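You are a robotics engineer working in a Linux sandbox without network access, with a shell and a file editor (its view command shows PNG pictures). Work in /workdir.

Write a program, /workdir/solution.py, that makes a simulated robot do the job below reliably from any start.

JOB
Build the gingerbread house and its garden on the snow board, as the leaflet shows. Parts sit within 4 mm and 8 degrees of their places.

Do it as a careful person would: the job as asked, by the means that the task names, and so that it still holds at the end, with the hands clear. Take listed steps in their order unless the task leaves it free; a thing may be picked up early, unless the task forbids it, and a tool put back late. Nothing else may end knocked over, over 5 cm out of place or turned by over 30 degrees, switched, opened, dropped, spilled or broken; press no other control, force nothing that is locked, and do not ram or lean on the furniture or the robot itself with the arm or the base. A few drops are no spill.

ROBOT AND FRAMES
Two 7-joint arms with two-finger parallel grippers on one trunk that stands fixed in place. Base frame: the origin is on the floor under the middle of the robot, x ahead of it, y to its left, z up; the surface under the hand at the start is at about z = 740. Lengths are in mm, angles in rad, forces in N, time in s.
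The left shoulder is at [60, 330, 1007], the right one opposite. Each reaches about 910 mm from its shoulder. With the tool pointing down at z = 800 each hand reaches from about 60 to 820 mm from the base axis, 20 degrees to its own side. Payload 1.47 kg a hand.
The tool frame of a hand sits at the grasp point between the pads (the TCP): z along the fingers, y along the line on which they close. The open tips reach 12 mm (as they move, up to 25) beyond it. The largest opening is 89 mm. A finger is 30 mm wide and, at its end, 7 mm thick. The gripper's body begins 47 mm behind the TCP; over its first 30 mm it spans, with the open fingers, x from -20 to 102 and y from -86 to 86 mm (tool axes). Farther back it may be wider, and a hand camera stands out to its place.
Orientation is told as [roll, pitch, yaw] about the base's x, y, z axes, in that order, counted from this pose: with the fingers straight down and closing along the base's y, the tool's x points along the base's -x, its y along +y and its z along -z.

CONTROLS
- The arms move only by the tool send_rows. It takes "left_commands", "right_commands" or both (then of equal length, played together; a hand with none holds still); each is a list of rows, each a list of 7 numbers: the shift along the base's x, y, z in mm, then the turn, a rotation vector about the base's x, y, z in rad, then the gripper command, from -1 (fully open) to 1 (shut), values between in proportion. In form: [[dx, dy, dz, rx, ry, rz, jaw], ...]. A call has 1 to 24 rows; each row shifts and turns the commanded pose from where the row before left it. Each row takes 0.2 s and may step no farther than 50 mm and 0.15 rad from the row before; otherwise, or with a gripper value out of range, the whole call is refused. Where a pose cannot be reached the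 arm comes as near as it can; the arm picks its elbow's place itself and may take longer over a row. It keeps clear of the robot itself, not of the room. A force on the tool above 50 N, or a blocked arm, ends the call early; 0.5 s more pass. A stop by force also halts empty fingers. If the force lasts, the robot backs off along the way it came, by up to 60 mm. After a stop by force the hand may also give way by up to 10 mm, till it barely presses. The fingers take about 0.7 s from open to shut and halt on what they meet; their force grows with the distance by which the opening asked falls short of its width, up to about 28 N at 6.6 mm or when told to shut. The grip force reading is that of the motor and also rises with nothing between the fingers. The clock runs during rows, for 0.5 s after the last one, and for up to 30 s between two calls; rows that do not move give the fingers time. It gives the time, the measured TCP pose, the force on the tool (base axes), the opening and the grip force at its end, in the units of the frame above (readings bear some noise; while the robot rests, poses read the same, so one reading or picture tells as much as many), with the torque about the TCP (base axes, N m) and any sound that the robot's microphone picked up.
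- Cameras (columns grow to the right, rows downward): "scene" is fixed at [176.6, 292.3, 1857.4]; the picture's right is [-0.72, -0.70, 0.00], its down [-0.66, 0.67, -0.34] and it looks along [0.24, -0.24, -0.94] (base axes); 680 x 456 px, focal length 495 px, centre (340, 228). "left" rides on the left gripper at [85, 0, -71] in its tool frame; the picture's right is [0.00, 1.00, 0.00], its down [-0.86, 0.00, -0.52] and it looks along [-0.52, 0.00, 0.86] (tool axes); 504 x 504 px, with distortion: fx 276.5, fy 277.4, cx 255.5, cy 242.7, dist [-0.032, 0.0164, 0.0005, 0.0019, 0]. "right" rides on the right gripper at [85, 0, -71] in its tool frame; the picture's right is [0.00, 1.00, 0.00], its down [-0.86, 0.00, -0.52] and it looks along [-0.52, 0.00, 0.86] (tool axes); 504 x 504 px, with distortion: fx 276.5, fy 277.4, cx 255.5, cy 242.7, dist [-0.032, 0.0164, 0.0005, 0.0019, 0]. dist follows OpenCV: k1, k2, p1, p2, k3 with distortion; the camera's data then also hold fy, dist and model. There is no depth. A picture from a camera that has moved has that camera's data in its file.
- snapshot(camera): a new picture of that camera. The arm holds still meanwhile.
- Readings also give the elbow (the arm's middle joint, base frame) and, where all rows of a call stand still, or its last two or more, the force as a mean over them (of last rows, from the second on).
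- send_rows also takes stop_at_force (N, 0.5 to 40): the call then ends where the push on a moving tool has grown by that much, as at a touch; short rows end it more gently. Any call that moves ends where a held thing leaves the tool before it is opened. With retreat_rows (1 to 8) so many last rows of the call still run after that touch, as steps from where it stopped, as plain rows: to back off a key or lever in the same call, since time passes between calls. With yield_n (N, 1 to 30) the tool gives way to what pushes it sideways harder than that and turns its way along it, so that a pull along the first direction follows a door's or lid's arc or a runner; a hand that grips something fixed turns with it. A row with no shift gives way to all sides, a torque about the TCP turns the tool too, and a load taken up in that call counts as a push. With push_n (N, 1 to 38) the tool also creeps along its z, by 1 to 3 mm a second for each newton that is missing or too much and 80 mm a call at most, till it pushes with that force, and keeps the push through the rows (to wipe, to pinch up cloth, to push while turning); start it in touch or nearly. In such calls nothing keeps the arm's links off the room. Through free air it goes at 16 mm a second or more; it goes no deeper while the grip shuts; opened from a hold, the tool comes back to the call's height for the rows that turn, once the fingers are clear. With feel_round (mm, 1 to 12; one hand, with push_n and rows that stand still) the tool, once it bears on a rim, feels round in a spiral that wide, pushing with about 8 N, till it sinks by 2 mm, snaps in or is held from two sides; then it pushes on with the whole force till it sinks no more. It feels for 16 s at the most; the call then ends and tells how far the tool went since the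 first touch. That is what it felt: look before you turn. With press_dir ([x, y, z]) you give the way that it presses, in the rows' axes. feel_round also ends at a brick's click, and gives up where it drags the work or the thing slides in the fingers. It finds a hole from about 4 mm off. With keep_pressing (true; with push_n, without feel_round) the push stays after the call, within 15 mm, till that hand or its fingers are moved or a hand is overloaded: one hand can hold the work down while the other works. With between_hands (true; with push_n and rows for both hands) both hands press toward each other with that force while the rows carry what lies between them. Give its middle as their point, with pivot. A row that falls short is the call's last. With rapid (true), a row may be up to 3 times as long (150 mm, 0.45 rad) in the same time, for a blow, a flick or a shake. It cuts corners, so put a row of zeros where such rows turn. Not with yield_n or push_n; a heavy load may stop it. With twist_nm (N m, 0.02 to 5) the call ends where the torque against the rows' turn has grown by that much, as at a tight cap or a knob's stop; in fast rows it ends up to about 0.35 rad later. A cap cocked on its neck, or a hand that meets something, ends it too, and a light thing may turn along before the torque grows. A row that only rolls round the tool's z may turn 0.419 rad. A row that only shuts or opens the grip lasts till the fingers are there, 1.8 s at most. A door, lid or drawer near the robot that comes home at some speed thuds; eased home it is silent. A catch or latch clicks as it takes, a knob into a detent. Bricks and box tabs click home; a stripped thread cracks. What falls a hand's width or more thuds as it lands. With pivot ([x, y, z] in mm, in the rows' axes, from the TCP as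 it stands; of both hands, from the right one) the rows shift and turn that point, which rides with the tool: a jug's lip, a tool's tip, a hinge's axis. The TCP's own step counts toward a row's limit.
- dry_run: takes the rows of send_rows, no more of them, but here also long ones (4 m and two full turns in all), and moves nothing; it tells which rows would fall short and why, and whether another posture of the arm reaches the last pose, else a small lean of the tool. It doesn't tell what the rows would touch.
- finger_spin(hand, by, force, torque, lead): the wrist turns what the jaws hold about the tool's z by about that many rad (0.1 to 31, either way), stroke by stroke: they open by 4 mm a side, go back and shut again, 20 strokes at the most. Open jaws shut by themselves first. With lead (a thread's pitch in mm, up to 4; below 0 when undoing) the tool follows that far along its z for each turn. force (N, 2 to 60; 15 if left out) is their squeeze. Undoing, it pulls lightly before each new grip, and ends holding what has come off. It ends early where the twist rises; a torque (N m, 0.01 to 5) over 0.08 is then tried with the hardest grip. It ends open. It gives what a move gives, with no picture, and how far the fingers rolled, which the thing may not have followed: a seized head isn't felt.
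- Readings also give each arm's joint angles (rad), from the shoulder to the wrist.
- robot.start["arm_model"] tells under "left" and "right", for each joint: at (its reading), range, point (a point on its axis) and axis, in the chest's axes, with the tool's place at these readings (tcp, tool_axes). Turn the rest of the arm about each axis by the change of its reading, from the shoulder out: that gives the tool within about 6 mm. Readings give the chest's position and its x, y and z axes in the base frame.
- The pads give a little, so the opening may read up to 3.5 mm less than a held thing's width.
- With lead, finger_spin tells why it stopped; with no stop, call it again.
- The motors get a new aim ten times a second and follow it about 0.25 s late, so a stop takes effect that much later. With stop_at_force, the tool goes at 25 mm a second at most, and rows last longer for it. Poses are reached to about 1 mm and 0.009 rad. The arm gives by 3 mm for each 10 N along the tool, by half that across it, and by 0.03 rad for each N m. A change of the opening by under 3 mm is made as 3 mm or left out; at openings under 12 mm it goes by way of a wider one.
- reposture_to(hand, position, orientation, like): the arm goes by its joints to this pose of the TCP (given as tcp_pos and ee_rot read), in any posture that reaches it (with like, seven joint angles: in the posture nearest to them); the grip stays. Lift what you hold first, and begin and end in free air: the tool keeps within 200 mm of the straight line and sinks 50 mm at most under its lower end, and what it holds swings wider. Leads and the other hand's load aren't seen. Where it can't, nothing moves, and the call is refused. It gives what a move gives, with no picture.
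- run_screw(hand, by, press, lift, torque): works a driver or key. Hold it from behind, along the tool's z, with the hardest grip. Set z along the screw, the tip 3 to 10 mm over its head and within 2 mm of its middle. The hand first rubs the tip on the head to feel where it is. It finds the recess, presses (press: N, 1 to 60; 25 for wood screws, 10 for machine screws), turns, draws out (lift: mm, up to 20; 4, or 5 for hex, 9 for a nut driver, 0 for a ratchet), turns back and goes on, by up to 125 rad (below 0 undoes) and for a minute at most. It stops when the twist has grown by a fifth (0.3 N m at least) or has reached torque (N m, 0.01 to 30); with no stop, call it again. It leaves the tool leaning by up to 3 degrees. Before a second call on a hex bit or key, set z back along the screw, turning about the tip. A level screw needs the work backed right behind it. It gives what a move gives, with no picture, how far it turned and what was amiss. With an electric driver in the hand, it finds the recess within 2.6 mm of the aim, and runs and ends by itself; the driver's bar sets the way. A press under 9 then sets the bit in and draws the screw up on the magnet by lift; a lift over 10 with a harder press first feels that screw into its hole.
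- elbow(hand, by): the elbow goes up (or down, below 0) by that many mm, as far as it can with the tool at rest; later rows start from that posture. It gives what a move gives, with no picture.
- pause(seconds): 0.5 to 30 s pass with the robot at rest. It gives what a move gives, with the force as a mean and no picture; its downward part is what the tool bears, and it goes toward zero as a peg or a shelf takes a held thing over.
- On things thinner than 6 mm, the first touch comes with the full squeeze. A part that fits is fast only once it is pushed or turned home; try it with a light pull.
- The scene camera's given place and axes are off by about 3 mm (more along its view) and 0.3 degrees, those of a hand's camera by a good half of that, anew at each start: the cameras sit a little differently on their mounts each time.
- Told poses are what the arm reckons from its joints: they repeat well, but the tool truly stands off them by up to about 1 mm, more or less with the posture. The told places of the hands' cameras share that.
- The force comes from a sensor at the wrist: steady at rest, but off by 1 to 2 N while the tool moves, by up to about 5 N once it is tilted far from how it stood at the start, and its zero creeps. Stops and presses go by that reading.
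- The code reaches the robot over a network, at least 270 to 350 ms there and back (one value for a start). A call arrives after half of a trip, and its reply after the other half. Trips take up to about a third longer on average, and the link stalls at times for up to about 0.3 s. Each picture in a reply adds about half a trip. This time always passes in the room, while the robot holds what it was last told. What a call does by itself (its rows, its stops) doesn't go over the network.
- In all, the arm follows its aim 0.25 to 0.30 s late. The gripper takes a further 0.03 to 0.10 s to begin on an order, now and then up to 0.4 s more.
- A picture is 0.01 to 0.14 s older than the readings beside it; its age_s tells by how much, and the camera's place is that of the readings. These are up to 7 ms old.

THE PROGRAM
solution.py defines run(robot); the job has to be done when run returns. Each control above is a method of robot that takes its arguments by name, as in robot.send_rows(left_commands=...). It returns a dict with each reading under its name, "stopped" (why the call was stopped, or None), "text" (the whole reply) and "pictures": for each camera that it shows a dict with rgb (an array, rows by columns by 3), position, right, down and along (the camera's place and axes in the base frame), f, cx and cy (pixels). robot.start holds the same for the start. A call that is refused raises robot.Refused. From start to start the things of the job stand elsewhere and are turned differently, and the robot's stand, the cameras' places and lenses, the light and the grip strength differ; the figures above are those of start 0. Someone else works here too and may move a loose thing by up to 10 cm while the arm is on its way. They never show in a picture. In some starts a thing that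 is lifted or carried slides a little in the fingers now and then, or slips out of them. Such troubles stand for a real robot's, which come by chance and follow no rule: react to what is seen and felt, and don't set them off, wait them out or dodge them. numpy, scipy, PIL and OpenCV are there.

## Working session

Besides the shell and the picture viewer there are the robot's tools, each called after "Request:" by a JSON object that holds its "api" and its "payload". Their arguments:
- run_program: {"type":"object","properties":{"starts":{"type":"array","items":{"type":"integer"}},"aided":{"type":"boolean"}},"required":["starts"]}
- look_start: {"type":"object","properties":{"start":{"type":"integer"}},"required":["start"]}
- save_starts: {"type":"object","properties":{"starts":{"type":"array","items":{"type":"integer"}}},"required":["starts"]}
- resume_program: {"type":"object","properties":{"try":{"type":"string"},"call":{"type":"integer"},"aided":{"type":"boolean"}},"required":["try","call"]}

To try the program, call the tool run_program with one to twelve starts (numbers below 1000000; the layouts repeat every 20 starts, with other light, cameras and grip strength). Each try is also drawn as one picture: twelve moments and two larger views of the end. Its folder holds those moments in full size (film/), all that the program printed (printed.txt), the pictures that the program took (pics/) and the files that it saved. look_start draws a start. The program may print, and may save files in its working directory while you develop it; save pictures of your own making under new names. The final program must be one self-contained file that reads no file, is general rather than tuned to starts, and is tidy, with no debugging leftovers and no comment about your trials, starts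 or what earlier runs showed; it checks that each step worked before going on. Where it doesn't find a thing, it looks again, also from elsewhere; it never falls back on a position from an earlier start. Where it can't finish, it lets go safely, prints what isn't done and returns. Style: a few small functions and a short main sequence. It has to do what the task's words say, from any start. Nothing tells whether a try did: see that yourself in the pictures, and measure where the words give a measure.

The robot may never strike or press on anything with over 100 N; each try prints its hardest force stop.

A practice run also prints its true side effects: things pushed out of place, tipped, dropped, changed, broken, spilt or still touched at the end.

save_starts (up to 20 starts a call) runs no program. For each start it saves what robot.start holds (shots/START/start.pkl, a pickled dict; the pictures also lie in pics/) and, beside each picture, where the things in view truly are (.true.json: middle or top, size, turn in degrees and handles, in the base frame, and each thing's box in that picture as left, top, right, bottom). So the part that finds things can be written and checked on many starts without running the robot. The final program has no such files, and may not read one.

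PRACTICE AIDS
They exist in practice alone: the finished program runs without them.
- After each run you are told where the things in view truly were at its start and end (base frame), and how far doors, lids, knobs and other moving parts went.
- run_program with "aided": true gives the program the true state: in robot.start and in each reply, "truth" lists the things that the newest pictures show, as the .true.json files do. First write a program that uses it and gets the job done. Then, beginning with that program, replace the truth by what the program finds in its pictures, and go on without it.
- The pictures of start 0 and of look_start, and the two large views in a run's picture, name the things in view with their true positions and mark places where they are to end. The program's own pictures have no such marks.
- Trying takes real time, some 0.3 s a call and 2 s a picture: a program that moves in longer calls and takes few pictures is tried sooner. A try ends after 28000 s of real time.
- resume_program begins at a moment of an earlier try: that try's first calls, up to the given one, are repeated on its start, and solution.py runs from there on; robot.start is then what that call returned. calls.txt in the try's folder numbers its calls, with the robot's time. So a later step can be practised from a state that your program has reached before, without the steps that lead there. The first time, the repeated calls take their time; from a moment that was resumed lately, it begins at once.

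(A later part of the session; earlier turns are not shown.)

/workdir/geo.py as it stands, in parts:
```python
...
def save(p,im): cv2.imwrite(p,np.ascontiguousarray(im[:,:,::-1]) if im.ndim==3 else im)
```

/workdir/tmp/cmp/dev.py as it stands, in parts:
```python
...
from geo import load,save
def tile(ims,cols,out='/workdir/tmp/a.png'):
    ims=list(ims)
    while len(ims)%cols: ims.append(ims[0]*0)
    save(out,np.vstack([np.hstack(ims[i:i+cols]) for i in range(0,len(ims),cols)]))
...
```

```bash
cd /workdir; export OMP_NUM_THREADS=1; cat > t59.py <<'E'
# end errors of run 035 from the reported true positions (x,y,z,turn)
import numpy as np
N='g g d l l f f u u r r R Y'.split()
T={
304:((467,92,-84),'g448,90,815,96 g537,99,815,96 d434,88,778,-84 l437,203,775,-84 l459,-23,775,95 f379,169,770,96 f396,-1,770,96 w489,138,790,-175 r488,138,856,-174 u437,204,795,-175 w497,52,790,-175 r498,51,856,6 u459,-23,795,-175 R387,111,775,0 Y392,58,776,0'),
311:((377,68,179),'g377,87,815,179 g375,-3,815,179 d377,101,778,179 l491,85,775,179 l264,90,775,-1 f464,146,770,-1 f293,149,770,-1 w420,42,790,89 r333,44,856,-91 u490,85,795,-91 w334,43,790,89 r420,42,856,89 u264,91,795,-91 R406,145,775,0 Y351,146,775,0'),
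312:((424,61,-93),'g404,62,815,87 g494,57,815,87 d391,62,778,87 l409,175,775,-93 l399,-51,775,88 f348,150,770,88 f340,-21,770,88 w452,102,790,177 r451,103,856,177 u409,176,795,177 w447,17,790,177 r447,16,856,-3 u398,-51,795,178 R347,91,775,0 Y344,37,775,0'),
314:((516,88,-87),'g496,86,815,93 g586,91,815,93 d483,86,778,-87 l490,200,775,-87 l502,-27,775,93 f432,169,770,93 f440,-2,770,93 r538,132,856,-177 u491,202,795,-178 r544,45,856,3 u501,-26,795,-177 R437,111,775,0 Y439,57,775,0 c542,89,891,93'),
315:((479,57,-93),'g459,58,815,-93 g549,54,815,-93 d446,58,778,87 l464,172,775,-93 l453,-55,775,87 f403,147,770,87 f395,-24,770,87 w507,99,790,-3 r507,99,856,177 u465,172,795,177 w502,13,790,-3 r502,12,856,-3 u454,-55,795,177 R402,88,775,0 Y399,34,775,0'),
316:((385,14,-94),'g365,16,815,-94 g455,10,815,-94 d352,16,778,86 l373,129,775,86 l356,-97,775,-94 f311,105,770,86 f299,-65,770,86 r414,57,856,176 u372,130,795,-5 w407,-29,790,-4 r406,-30,856,-4 u356,-97,795,-4 R307,46,776,0 Y305,-7,775,0 c411,13,891,-94'),
317:((464,64,95),'g484,66,815,-85 g395,58,815,-85 d497,67,778,95 l493,-48,775,-85 l475,178,775,95 f551,-15,770,-85 f537,155,770,95 w443,19,790,-175 r435,105,856,-175 u492,-48,795,5 w436,105,790,-175 r445,19,856,5 u476,180,795,5 R545,44,775,0 Y541,95,776,0'),
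318:((555,96,-99),'g536,99,815,81 g625,85,815,81 d523,101,778,-99 l554,211,775,-99 l518,-13,775,81 f489,193,770,81 f463,24,770,-99 w587,135,790,171 r586,135,856,171 u553,212,795,171 r573,49,856,-9 u519,-13,795,171 R482,135,775,0 Y473,83,776,0 c581,92,891,81'),
319:((396,39,-80),'g377,36,815,100 g465,52,815,100 d363,33,778,-80 l355,148,775,-80 l397,-75,775,100 f302,110,770,100 f332,-59,770,100 r415,87,856,-170 u356,148,795,-170 w429,1,790,-170 r427,1,856,10 u397,-75,795,-170 R314,52,775,0 Y323,-1,775,0 c422,44,891,-80'),
320:((415,99,-92),'g395,100,815,88 g485,97,815,88 d382,100,778,-92 l399,214,775,-92 l392,-13,775,88 f337,187,770,88 f332,17,770,88 r442,142,856,178 u399,214,795,178 w439,56,790,178 r438,55,856,-2 u392,-13,795,178 R337,129,775,0 Y336,75,775,0 c441,98,891,-92'),
321:((426,-67,-84),'g406,-69,815,-84 g496,-60,815,-84 d393,-70,778,96 l394,44,775,96 l418,-182,775,-84 f337,10,770,96 f356,-160,770,96 r448,-21,856,-174 u395,44,795,5 w455,-107,790,6 r454,-108,856,6 u418,-181,795,6 R345,-48,775,0 Y352,-103,776,0 c452,-64,891,96')}
G=dict(g=[(0,68,815,0),(0,-22,815,0)],w=[(43,23,790,90),(-43,23,790,90)],d=[(0,-35,778,0)],r=[(44,23,856.5,90),(-44,23,856.5,90)],l=[(s*113,-22,775,0) for s in(1,-1)],u=[(s*113,-22,795,90) for s in(1,-1)],f=[(s*85,-82,770,0) for s in(1,-1)],R=[(-27,-80,775.5,None)],Y=[(27,-80,775.5,None)],c=[(0,23,891,0)])
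for n,(b,s) in T.items():
    a=np.radians(b[2]); R=np.array([[np.cos(a),np.sin(a)],[-np.sin(a),np.cos(a)]]); E=[]
    for t in s.split():
        x,y,z,yaw=map(float,t[1:].split(',')); p=np.r_[R@(np.array([x,y])-b[:2])+[0,-2],z]
        g=min(G[t[0]],key=lambda g:np.linalg.norm(p-g[:3])); E.append((np.linalg.norm(p-g[:3]),0 if g[3] is None else abs((yaw-b[2]-g[3]+90)%180-90),t[0]))
    print(n,'worst mm %.1f (%s)'%(max(E)[0],max(E)[2]),'worst deg',max(e[1] for e in E))
E
python3 t59.py; python3 - <<'E'
import cv2,glob,numpy as np
ims=[]
for n in (304,311,312,313,314,315,316,317,318,319,320,321):
    f=sorted(glob.glob(f'/workdir/runs/035_start{n}/film/*.png'))[-1]; im=cv2.imread(f); h=cv2.cvtColor(im,cv2.COLOR_BGR2HSV)
    m=((h[...,1]<45)&(h[...,2]>170)).astype(np.uint8); m[:130]=0; m[:,:150]=0; m[:,-150:]=0; m[-60:]=0
    k=cv2.blur(m.astype(np.float32),(91,91)); y,x=np.unravel_index(k.argmax(),k.shape); y=min(max(y,90),im.shape[0]-90)
    c=cv2.resize(im[y-90:y+90,x-100:x+100],(330,297),interpolation=cv2.INTER_CUBIC); cv2.putText(c,str(n),(5,22),0,.8,(0,0,255),2); ims.append(c)
cv2.imwrite('/workdir/tmp/a.png',np.vstack([np.hstack(ims[i:i+4]) for i in (0,4,8)]))
E
```

```text
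304 worst mm 2.4 (u) worst deg 1.0
311 worst mm 1.3 (g) worst deg 0.0
312 worst mm 1.5 (u) worst deg 1.0
314 worst mm 2.4 (u) worst deg 1.0
315 worst mm 1.5 (l) worst deg 0.0
316 worst mm 2.2 (R) worst deg 1.0
317 worst mm 3.2 (Y) worst deg 0.0
318 worst mm 1.7 (Y) worst deg 0.0
319 worst mm 2.1 (r) worst deg 0.0
320 worst mm 1.4 (u) worst deg 0.0
321 worst mm 1.8 (r) worst deg 1.0
```

View /workdir/tmp/a.png

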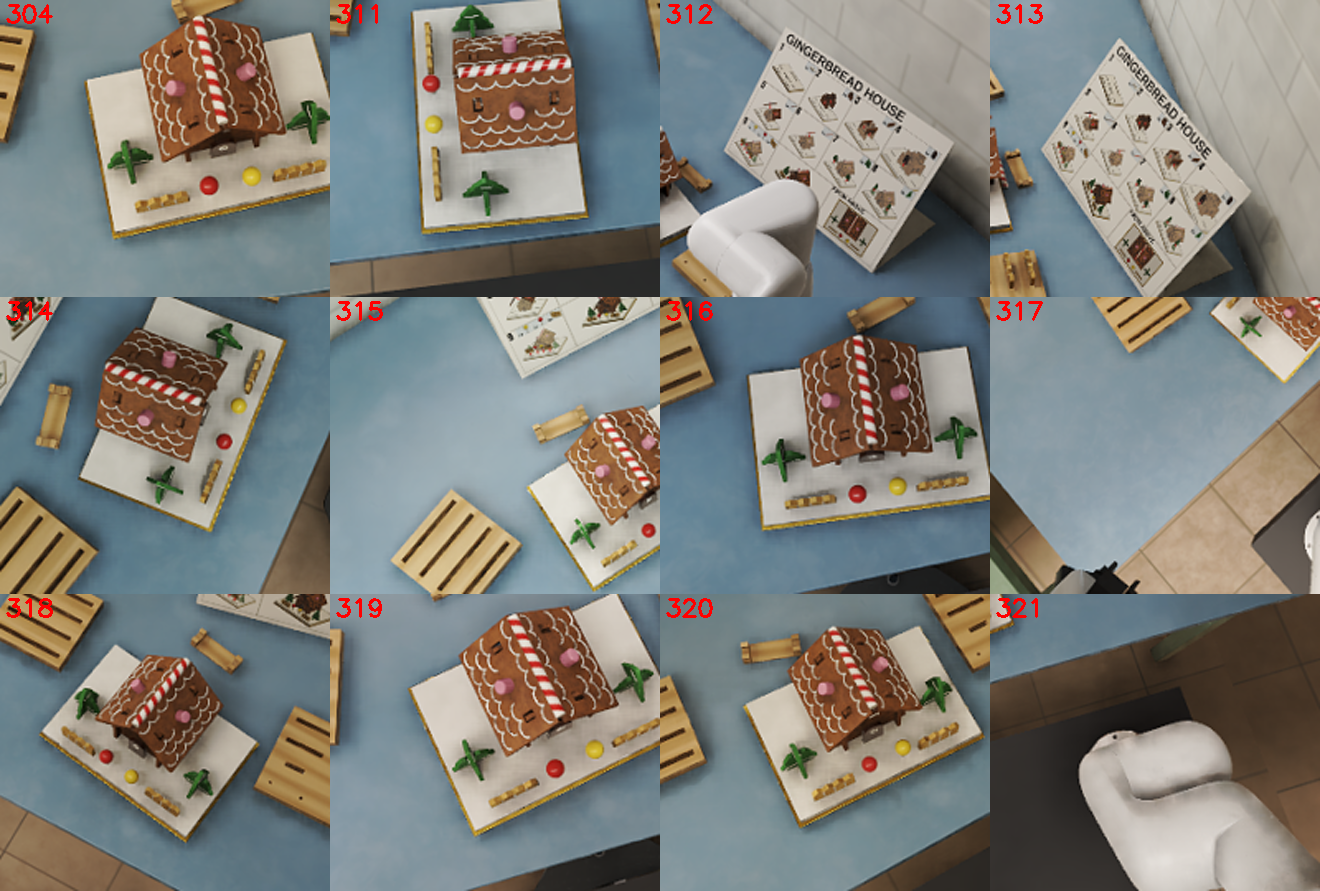

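```bash
cd /workdir; cmp solution.py old/final_035.py && echo same; ls runs/035_start312/film runs/035_start317/film runs/035_start313/film; ls runs/035_start313; cat runs/035_start313/printed.txt | head -80
```

```text
same
runs/035_start312/film:
00_0s.png
01_60s.png
02_98s.png
03_146s.png
04_212s.png
05_296s.png
06_412s.png
07_570s.png
08_792s.png
09_928s.png
10_1089s.png
11_1254s.png

runs/035_start313/film:
00_0s.png
01_60s.png
02_113s.png
03_169s.png
04_240s.png
05_339s.png
06_530s.png
07_812s.png
08_1038s.png
09_1236s.png
10_1549s.png
11_1771s.png

runs/035_start317/film:
00_0s.png
01_71s.png
02_112s.png
03_181s.png
04_291s.png
05_458s.png
06_632s.png
07_872s.png
08_1074s.png
09_1322s.png
10_1550s.png
11_1854s.png
calls.txt
film
film.png
pics
printed.txt
solution.py
Trouble with the candy stick: stopped in row 6 (left hand): the held thing left the tool; the commanded pose is now the measured one
Trouble with the candy stick: no grip reaches both its place and its goal
Trouble with the candy stick: no grip reaches both its place and its goal
Trouble with the candy stick: no grip reaches both its place and its goal
Trouble with the candy stick: no grip reaches both its place and its goal
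Trouble with the candy stick: no grip reaches both its place and its goal
Trouble with the candy stick: no grip reaches both its place and its goal
Trouble with the candy stick: no grip reaches both its place and its goal
Trouble with the candy stick: no grip reaches both its place and its goal
Trouble with the candy stick: no grip reaches both its place and its goal
Trouble with the candy stick: no grip reaches both its place and its goal
Not built in: candy stick, lower tree, lower tree, upper tree, upper tree, fence, fence, red lollipop, yellow lollipop
```

View /workdir/runs/035_start312/film.png

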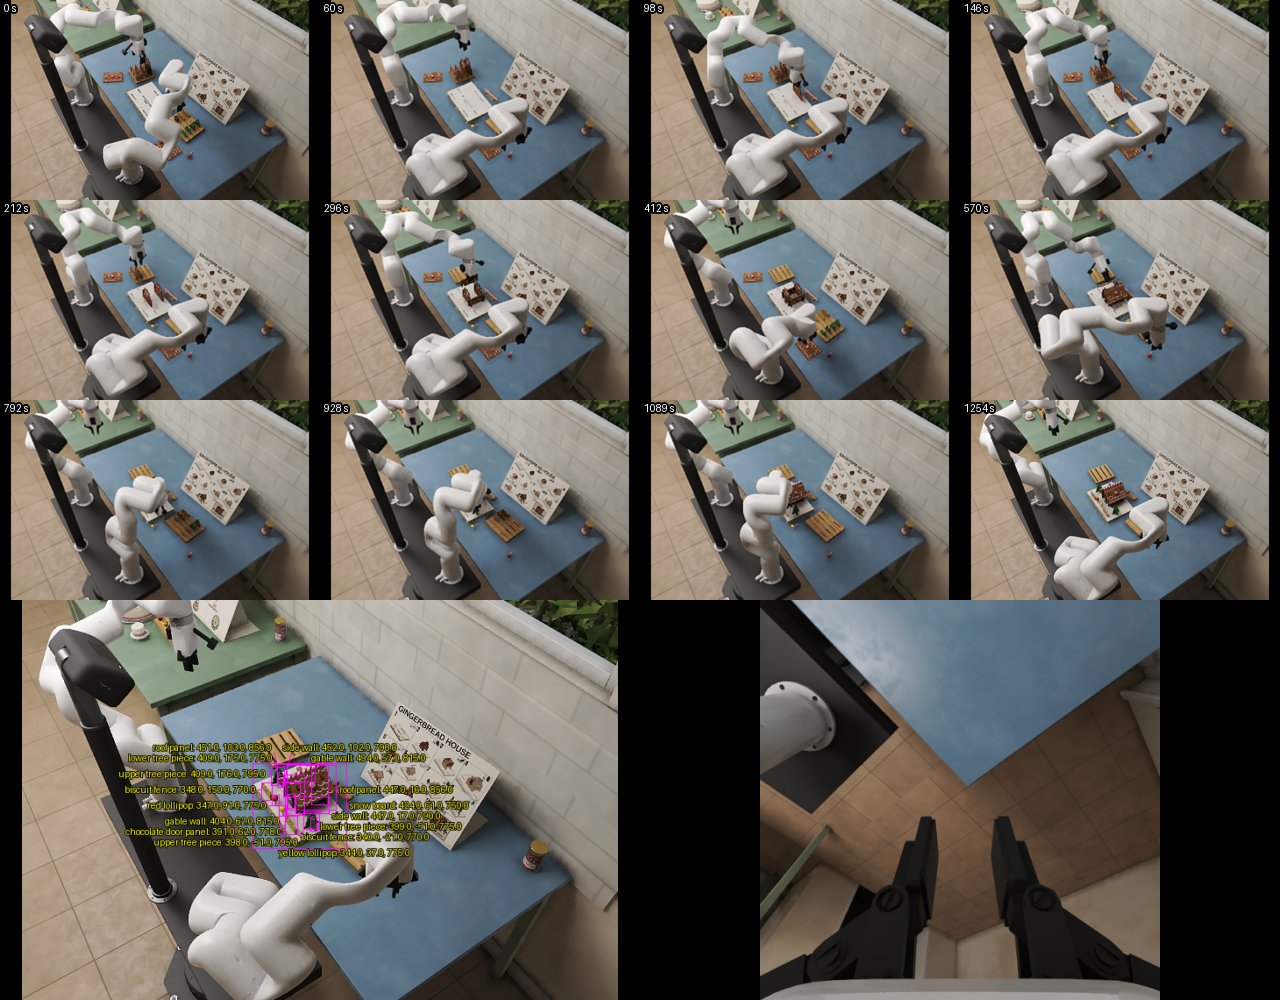

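View /workdir/runs/035_start317/film.png

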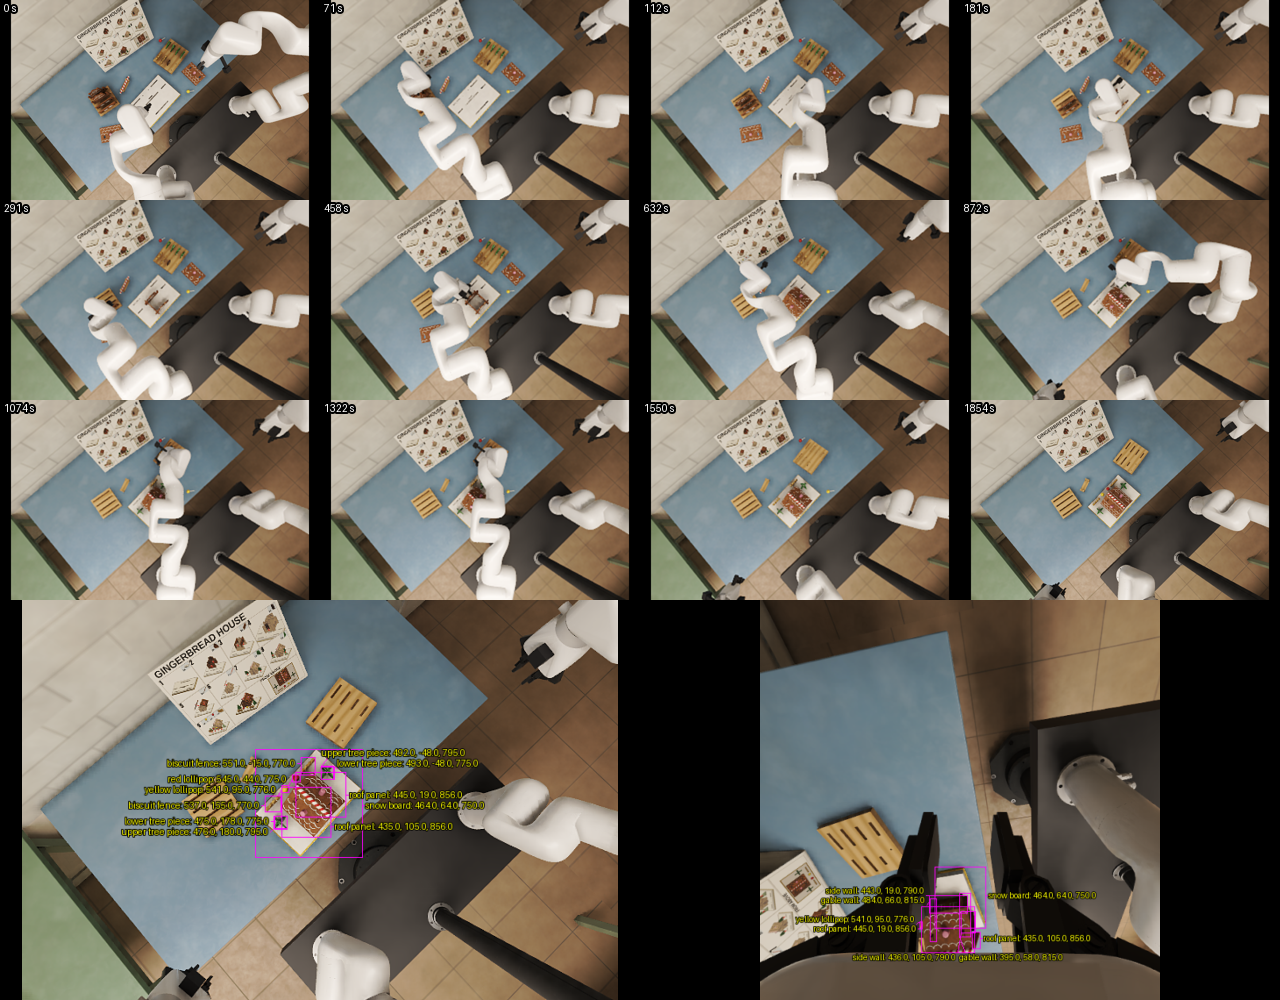

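View /workdir/runs/035_start313/film.png

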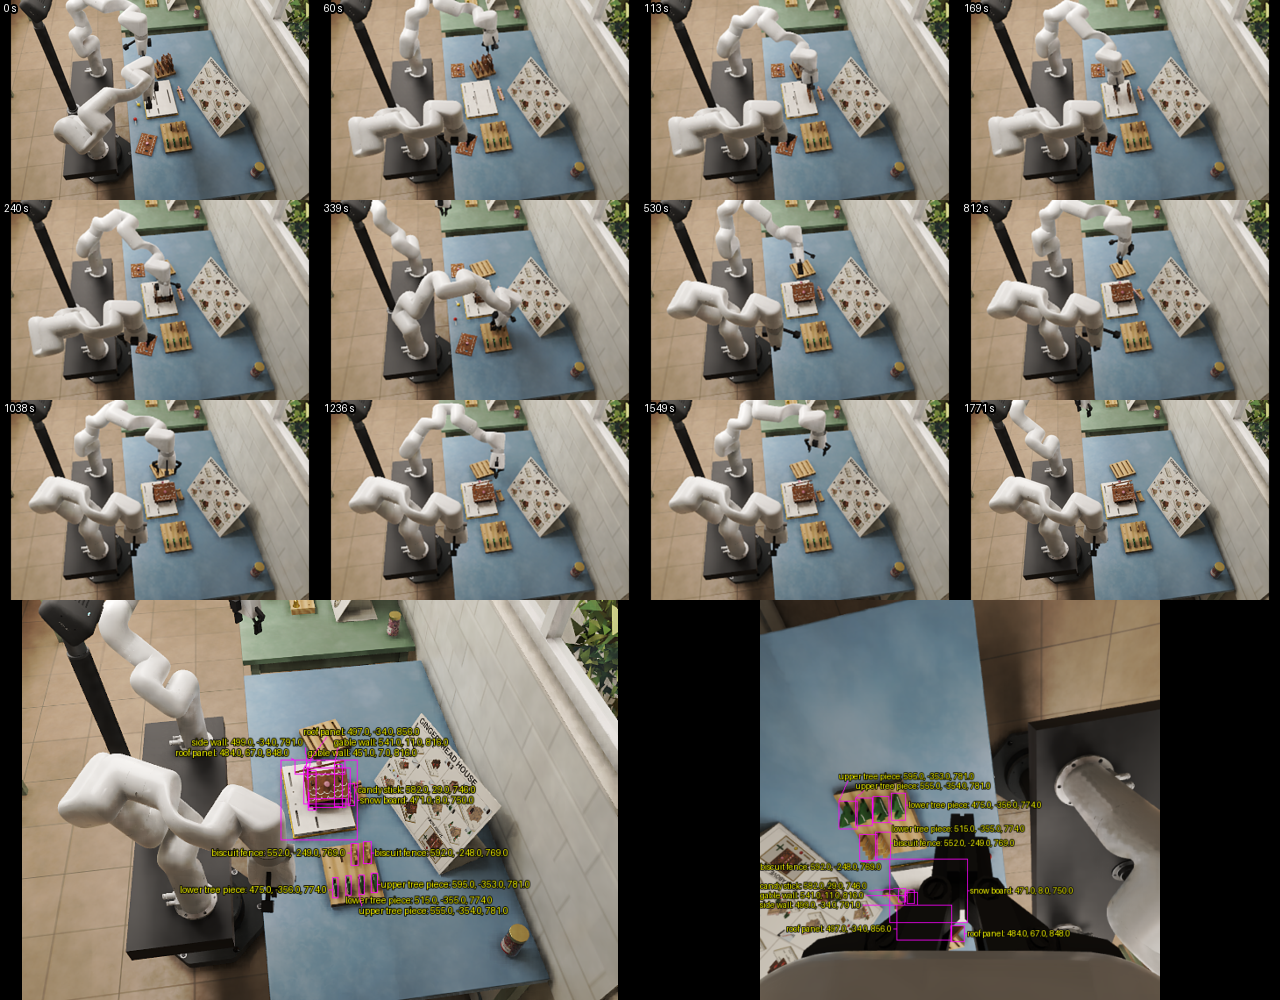

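View /workdir/runs/035_start321/film.png

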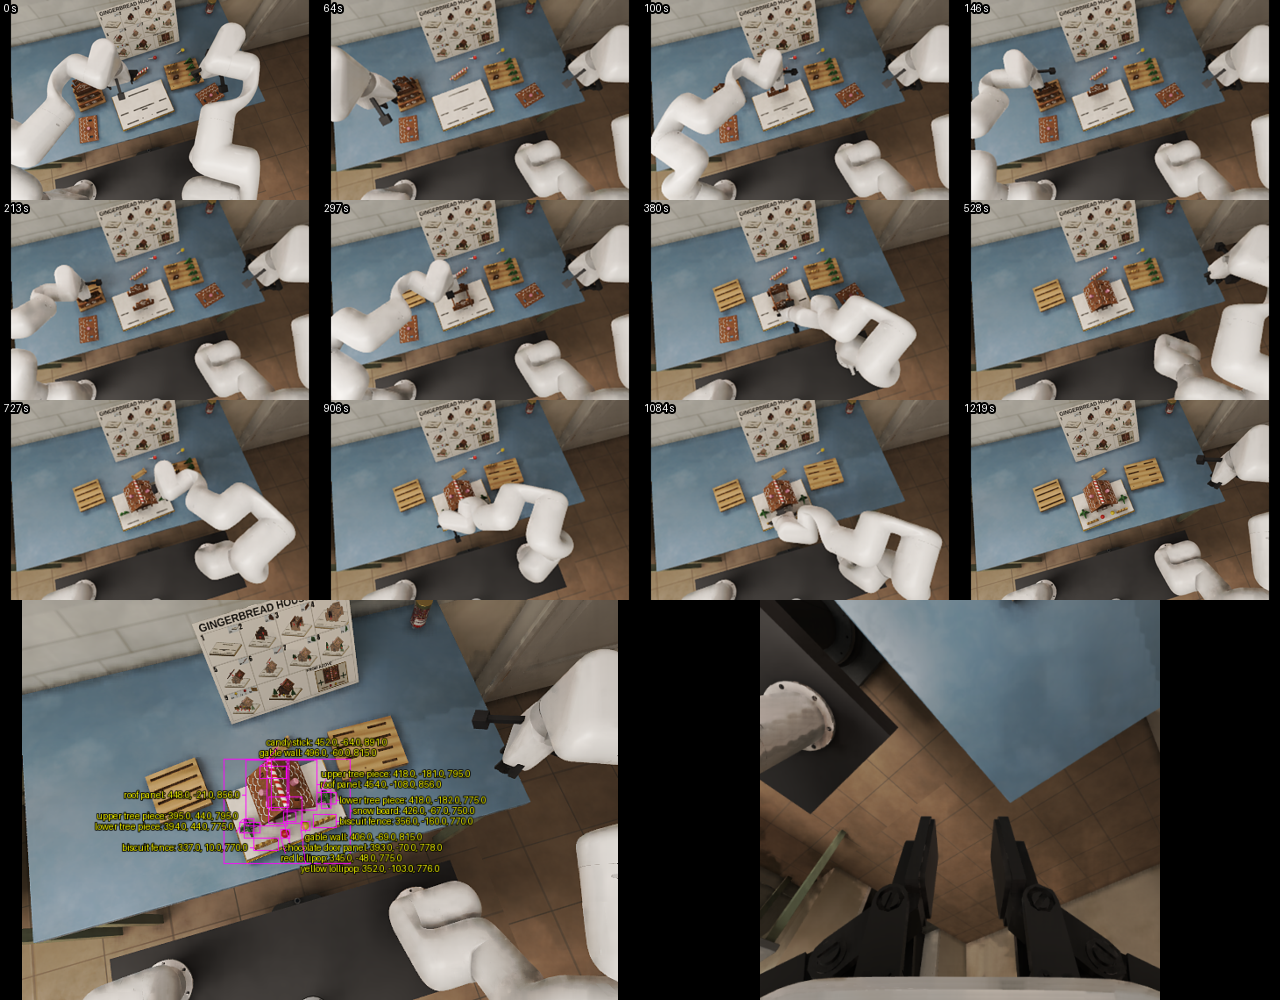

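```bash
cd /workdir; cmp solution.py old/final_035.py && echo same; python3 - <<'E'
from PIL import Image, ImageDraw
import glob
def crop(p,c,r=70,s=420):
    im=Image.open(p).convert('RGB'); W,H=im.size
    x,y=c[0]*W,c[1]*H
    o=im.crop((int(x-r),int(y-r),int(x+r),int(y+r))).resize((s,s),Image.LANCZOS)
    ImageDraw.Draw(o).text((4,4),p.split('/')[1][-3:]+' '+p.split('/')[-1],fill=(255,255,0))
    return o
T=[crop(glob.glob('runs/035_start312/film/11_*')[0],(0.475,0.48)),
   crop(glob.glob('runs/035_start317/film/11_*')[0],(0.48,0.50)),
   crop(glob.glob('runs/035_start313/film/06_*')[0],(0.51,0.47)),
   crop(glob.glob('runs/035_start313/film/07_*')[0],(0.51,0.47)),
   crop(glob.glob('runs/035_start313/film/08_*')[0],(0.51,0.47)),
   crop(glob.glob('runs/035_start313/film/11_*')[0],(0.51,0.47))]
o=Image.new('RGB',(1260,840))
for i,t in enumerate(T): o.paste(t,((i%3)*420,(i//3)*420))
o.save('tmp/end_check.png')
E
wc -l runs/035_start313/calls.txt; grep -n -i -E "left the tool|stopped|thud" runs/035_start313/calls.txt | cut -c1-220 | tail -20; ls runs/035_start313/pics | grep png | wc -l; head -5 runs/035_start313/calls.txt | cut -c1-200
```

```text
same
610 runs/035_start313/calls.txt
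91
1 0.3 s dry_run
2 4.4 s send_rows
3 5.5 s send_rows
4 5.8 s dry_run
5 8.3 s send_rows
```

View /workdir/tmp/end_check.png

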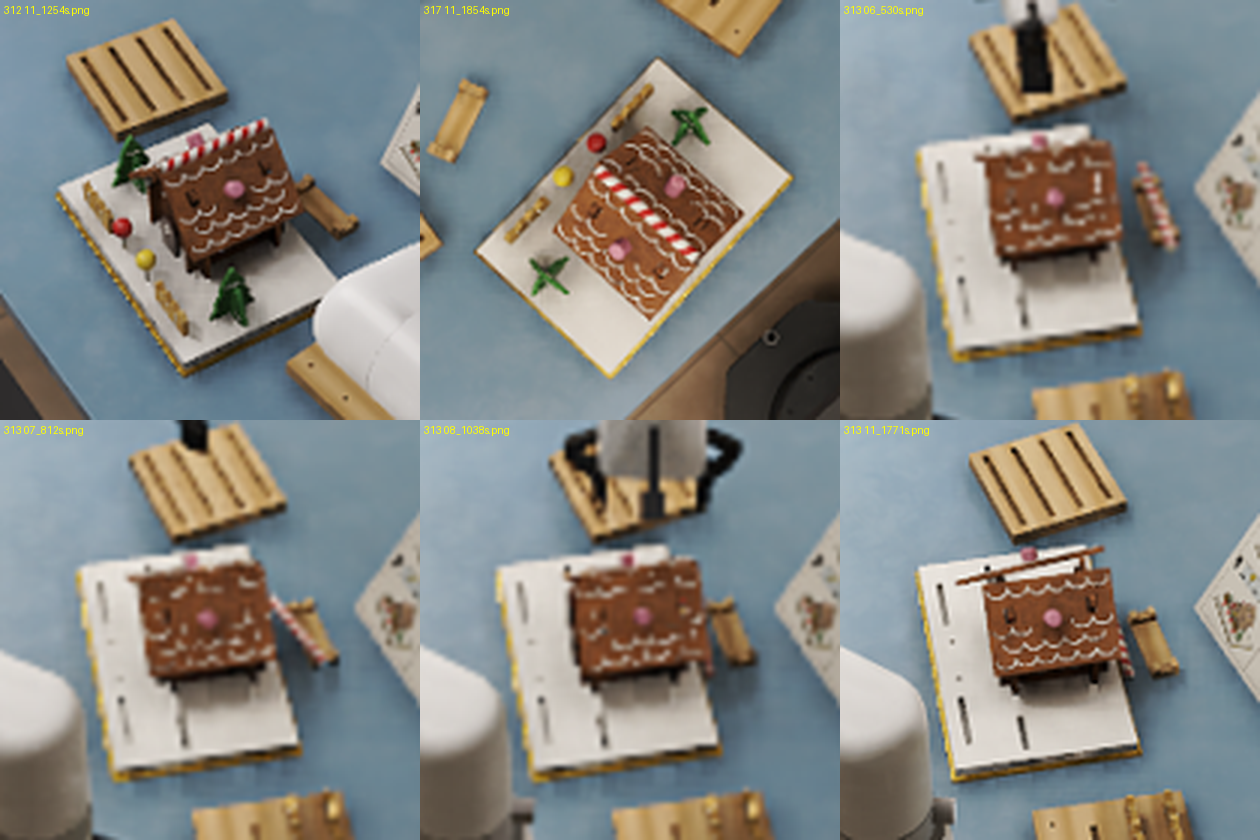

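```bash
cd /workdir; python3 - <<'E'
from PIL import Image, ImageDraw
import glob
def crop(p,c,r=90,s=420):
    im=Image.open(p).convert('RGB'); W,H=im.size
    x,y=c[0]*W,c[1]*H
    o=im.crop((int(x-r),int(y-r),int(x+r),int(y+r))).resize((s,s),Image.LANCZOS)
    ImageDraw.Draw(o).text((4,4),p.split('/')[-1],fill=(255,255,0))
    return o
T=[crop(glob.glob('runs/035_start313/film/%02d_*'%i)[0],(0.51,0.44)) for i in (8,9,10)]
o=Image.new('RGB',(1260,420))
for i,t in enumerate(T): o.paste(t,(i*420,0))
o.save('tmp/end_check2.png')
E
ls runs/035_start313/pics | grep png | tr '\n' ' '; echo; awk '$2>700 && $4!="dry_run"' runs/035_start313/calls.txt | awk '{printf "%s:%s:%s ", $1,$2,substr($4,1,4)}'; echo; grep -n "^def \|^class " solution.py | sed -n 1,200p | cut -c1-110
```

```text
000_left.png 000_right.png 000_scene.png 008_right.png 018_left.png 025_left.png 040_left.png 049_left.png 061_left.png 068_left.png 080_left.png 087_left.png 099_left.png 105_left.png 118_left.png 122_left.png 135_left.png 142_left.png 154_left.png 159_left.png 171_left.png 180_right.png 194_right.png 202_right.png 213_right.png 221_right.png 235_right.png 239_right.png 249_right.png 257_left.png 270_left.png 275_left.png 284_left.png 291_left.png 309_left.png 314_left.png 320_left.png 327_left.png 333_left.png 338_left.png 352_left.png 358_left.png 364_left.png 370_left.png 375_left.png 380_left.png 397_left.png 404_left.png 409_left.png 415_left.png 420_left.png 425_left.png 438_left.png 443_left.png 449_left.png 455_left.png 460_left.png 465_left.png 479_left.png 484_left.png 489_left.png 495_left.png 500_left.png 505_left.png 519_left.png 524_left.png 530_left.png 536_left.png 541_left.png 546_left.png 561_left.png 566_left.png 571_left.png 577_left.png 583_left.png 588_left.png 593_left.png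 598_left.png 603_left.png 609_left.png 614_left.png 619_left.png 624_left.png 629_left.png 634_left.png 641_left.png 646_left.png 651_left.png 656_left.png 661_left.png 666_left.png 
306:705.0:send 307:706.9:send 308:708.2:paus 309:708.6:snap 310:710.0:send 312:715.2:send 313:716.6:paus 314:716.9:snap 315:718.3:send 317:724.3:send 318:726.4:send 319:727.8:paus 320:728.1:snap 321:759.4:send 323:762.6:send 324:763.9:paus 325:764.3:snap 326:765.7:send 328:770.9:send 329:772.2:paus 330:772.6:snap 331:774.0:send 333:780.0:send 334:781.4:paus 335:781.7:snap 337:816.7:send 338:818.2:send 340:824.2:send 341:826.3:send 342:830.0:send 343:835.7:send 344:837.3:send 346:843.4:send 347:844.5:send 349:849.9:send 350:851.2:paus 351:851.6:snap 352:853.0:send 354:859.0:send 355:863.1:send 356:864.5:paus 357:864.8:snap 358:866.2:send 360:871.4:send 361:872.8:paus 362:873.1:snap 363:904.4:send 365:907.6:send 366:908.9:paus 367:909.3:snap 368:910.7:send 370:914.7:send 371:916.1:paus 372:916.5:snap 373:917.9:send 375:923.1:send 376:924.5:paus 377:924.8:snap 378:956.6:send 380:962.7:send 381:967.0:send 382:970.6:send 383:975.9:send 384:977.5:send 385:979.2:send 387:985.2:send 388:986.6:paus 389:987.0:snap 390:988.3:send 392:994.0:send 393:995.3:paus 394:995.7:snap 395:997.1:send 397:1003.1:send 398:1005.2:send 399:1006.5:paus 400:1006.9:snap 401:1038.1:send 403:1041.3:send 404:1042.7:paus 405:1043.0:snap 406:1044.5:send 408:1049.7:send 409:1051.0:paus 410:1051.4:snap 411:1052.8:send 413:1057.7:send 414:1059.0:paus 415:1059.4:snap 416:1091.4:send 418:1097.6:send 419:1103.1:send 420:1107.0:send 421:1112.6:send 422:1114.2:send 423:1116.1:send 425:1122.2:send 426:1123.8:send 427:1125.2:paus 428:1125.5:snap 429:1126.9:send 431:1132.5:send 432:1133.9:paus 433:1134.2:snap 434:1135.7:send 436:1140.3:send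 437:1141.6:paus 438:1142.0:snap 439:1173.2:send 441:1177.8:send 442:1179.2:paus 443:1179.5:snap 444:1180.9:send 446:1186.1:send 447:1187.5:paus 448:1187.8:snap 449:1189.2:send 451:1193.9:send 452:1195.2:paus 453:1195.6:snap 454:1227.4:send 456:1233.5:send 457:1235.7:send 458:1239.4:send 459:1245.1:send 460:1246.8:send 461:1248.5:send 463:1254.5:send 464:1259.0:send 465:1260.3:paus 466:1260.7:snap 467:1262.1:send 469:1266.7:send 470:1268.1:paus 471:1268.4:snap 472:1269.8:send 474:1275.9:send 475:1276.9:send 476:1278.3:paus 477:1278.6:snap 478:1309.9:send 480:1313.1:send 481:1314.5:paus 482:1314.8:snap 483:1316.2:send 485:1321.4:send 486:1322.8:paus 487:1323.1:snap 488:1324.5:send 490:1328.9:send 491:1330.3:paus 492:1330.6:snap 493:1362.5:send 495:1368.5:send 496:1370.8:send 497:1374.4:send 498:1380.1:send 499:1381.2:send 500:1382.8:send 501:1384.5:send 503:1390.5:send 504:1393.0:send 505:1394.4:paus 506:1394.7:snap 507:1396.1:send 509:1400.5:send 510:1401.9:paus 511:1402.2:snap 512:1403.6:send 514:1406.8:send 515:1408.2:paus 516:1408.5:snap 517:1439.8:send 519:1445.8:send 520:1447.1:send 521:1448.4:paus 522:1448.8:snap 523:1450.2:send 525:1454.6:send 526:1455.9:paus 527:1456.3:snap 528:1457.7:send 530:1463.3:send 531:1464.7:paus 532:1465.0:snap 533:1496.2:send 535:1500.9:send 536:1502.2:paus 537:1502.6:snap 538:1504.0:send 540:1508.2:send 541:1509.5:paus 542:1509.9:snap 543:1511.3:send 545:1516.5:send 546:1517.8:paus 547:1518.2:snap 548:1549.4:send 550:1553.8:send 551:1555.2:paus 552:1555.5:snap 553:1556.9:send 555:1562.5:send 556:1563.9:paus 557:1564.2:snap 558:1565.6:send 560:1570.0:send 561:1571.4:paus 562:1571.7:snap 563:1603.0:send 565:1607.4:send 566:1608.7:paus 567:1609.1:snap 568:1610.5:send 570:1615.7:send 571:1617.1:paus 572:1617.5:snap 573:1618.9:send 575:1623.7:send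 576:1625.1:paus 577:1625.4:snap 578:1656.6:send 580:1662.7:send 581:1664.0:send 582:1665.3:paus 583:1665.7:snap 584:1667.1:send 586:1672.7:send 587:1674.1:paus 588:1674.4:snap 589:1675.8:send 591:1680.2:send 592:1681.6:paus 593:1681.9:snap 594:1713.2:send 596:1717.8:send 597:1719.2:paus 598:1719.5:snap 599:1720.9:send 601:1726.1:send 602:1727.5:paus 603:1727.8:snap 604:1729.2:send 606:1733.6:send 607:1735.0:paus 608:1735.3:snap 610:1770.3:send 
24:def at(x=0.0, y=0.0, z=0.0, roll=0.0, pitch=0.0, yaw=0.0):
32:def place_of(pose):
36:def from_vector(v):
43:def between(a, b):
49:def apart(a, b):
55:def carry(pose, points):
59:def lifted(pose, height):
63:def withdrawn(tool, distance):
69:def heading(pose):
73:def level(pose, z):
80:class Solid:
108:def rectangle(width, depth, x=0.0, y=0.0):
112:def circle(radius, x=0.0, y=0.0, sides=16):
117:def slab(rings, low, high, frame=at()):
121:def box(x0, y0, z0, x1, y1, z1):
125:def plate(colour, half):
132:def ball(colour, radius=11.0):
170:def fingertip(width):
175:def hand_boxes(width):
189:def hand_solid(width, first=0):
199:def ramp(value, low, high):
203:def colour_maps(rgb):
224:def edge_map(rgb):
233:def sample(image, uv):
240:def widened(mask):
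244:def before_lens(ring, near=10):
254:class View:
286:def outline(view, solid, pose, hidden, floor=0.0):
300:def edge_offsets(view, colour, uv, normals, reach):
320:def fit(outlines, frame, slack, reach=10, squash=0.0):
351:def foot_shift(view, solid, pose, foot, shifts, hidden):
373:def white_balance(rgb):
380:def told_pose(picture):
385:def camera_mount(view, tool):
392:def placed(places, points):
398:def cells(points):
403:def relief(things):
412:def unblocked(heights, points, eye):
418:def table_in(views):
429:class Search:
548:class Failure(Exception):
552:class OutOfReach(Failure):
556:class Arm:
746:class Thing:
773:class Part(Thing):
800:class Grip:
809:class Seat:
865:def face_grips(height):
870:def edge_grips(width, force, out, leans):
876:def corner_grips(width, force, spot, inset, yaws, leans, drawback=1.5):
882:def rim_grips(force, spans, yaws, leans):
889:def touches():
896:def both_ways(pose):
900:def parts_in_order(wall_rack, garden_rack):
959:class Scene:
1178:def best(results):
1182:def cheapest(options):
1188:class Builder:
1547:def run(robot):
```

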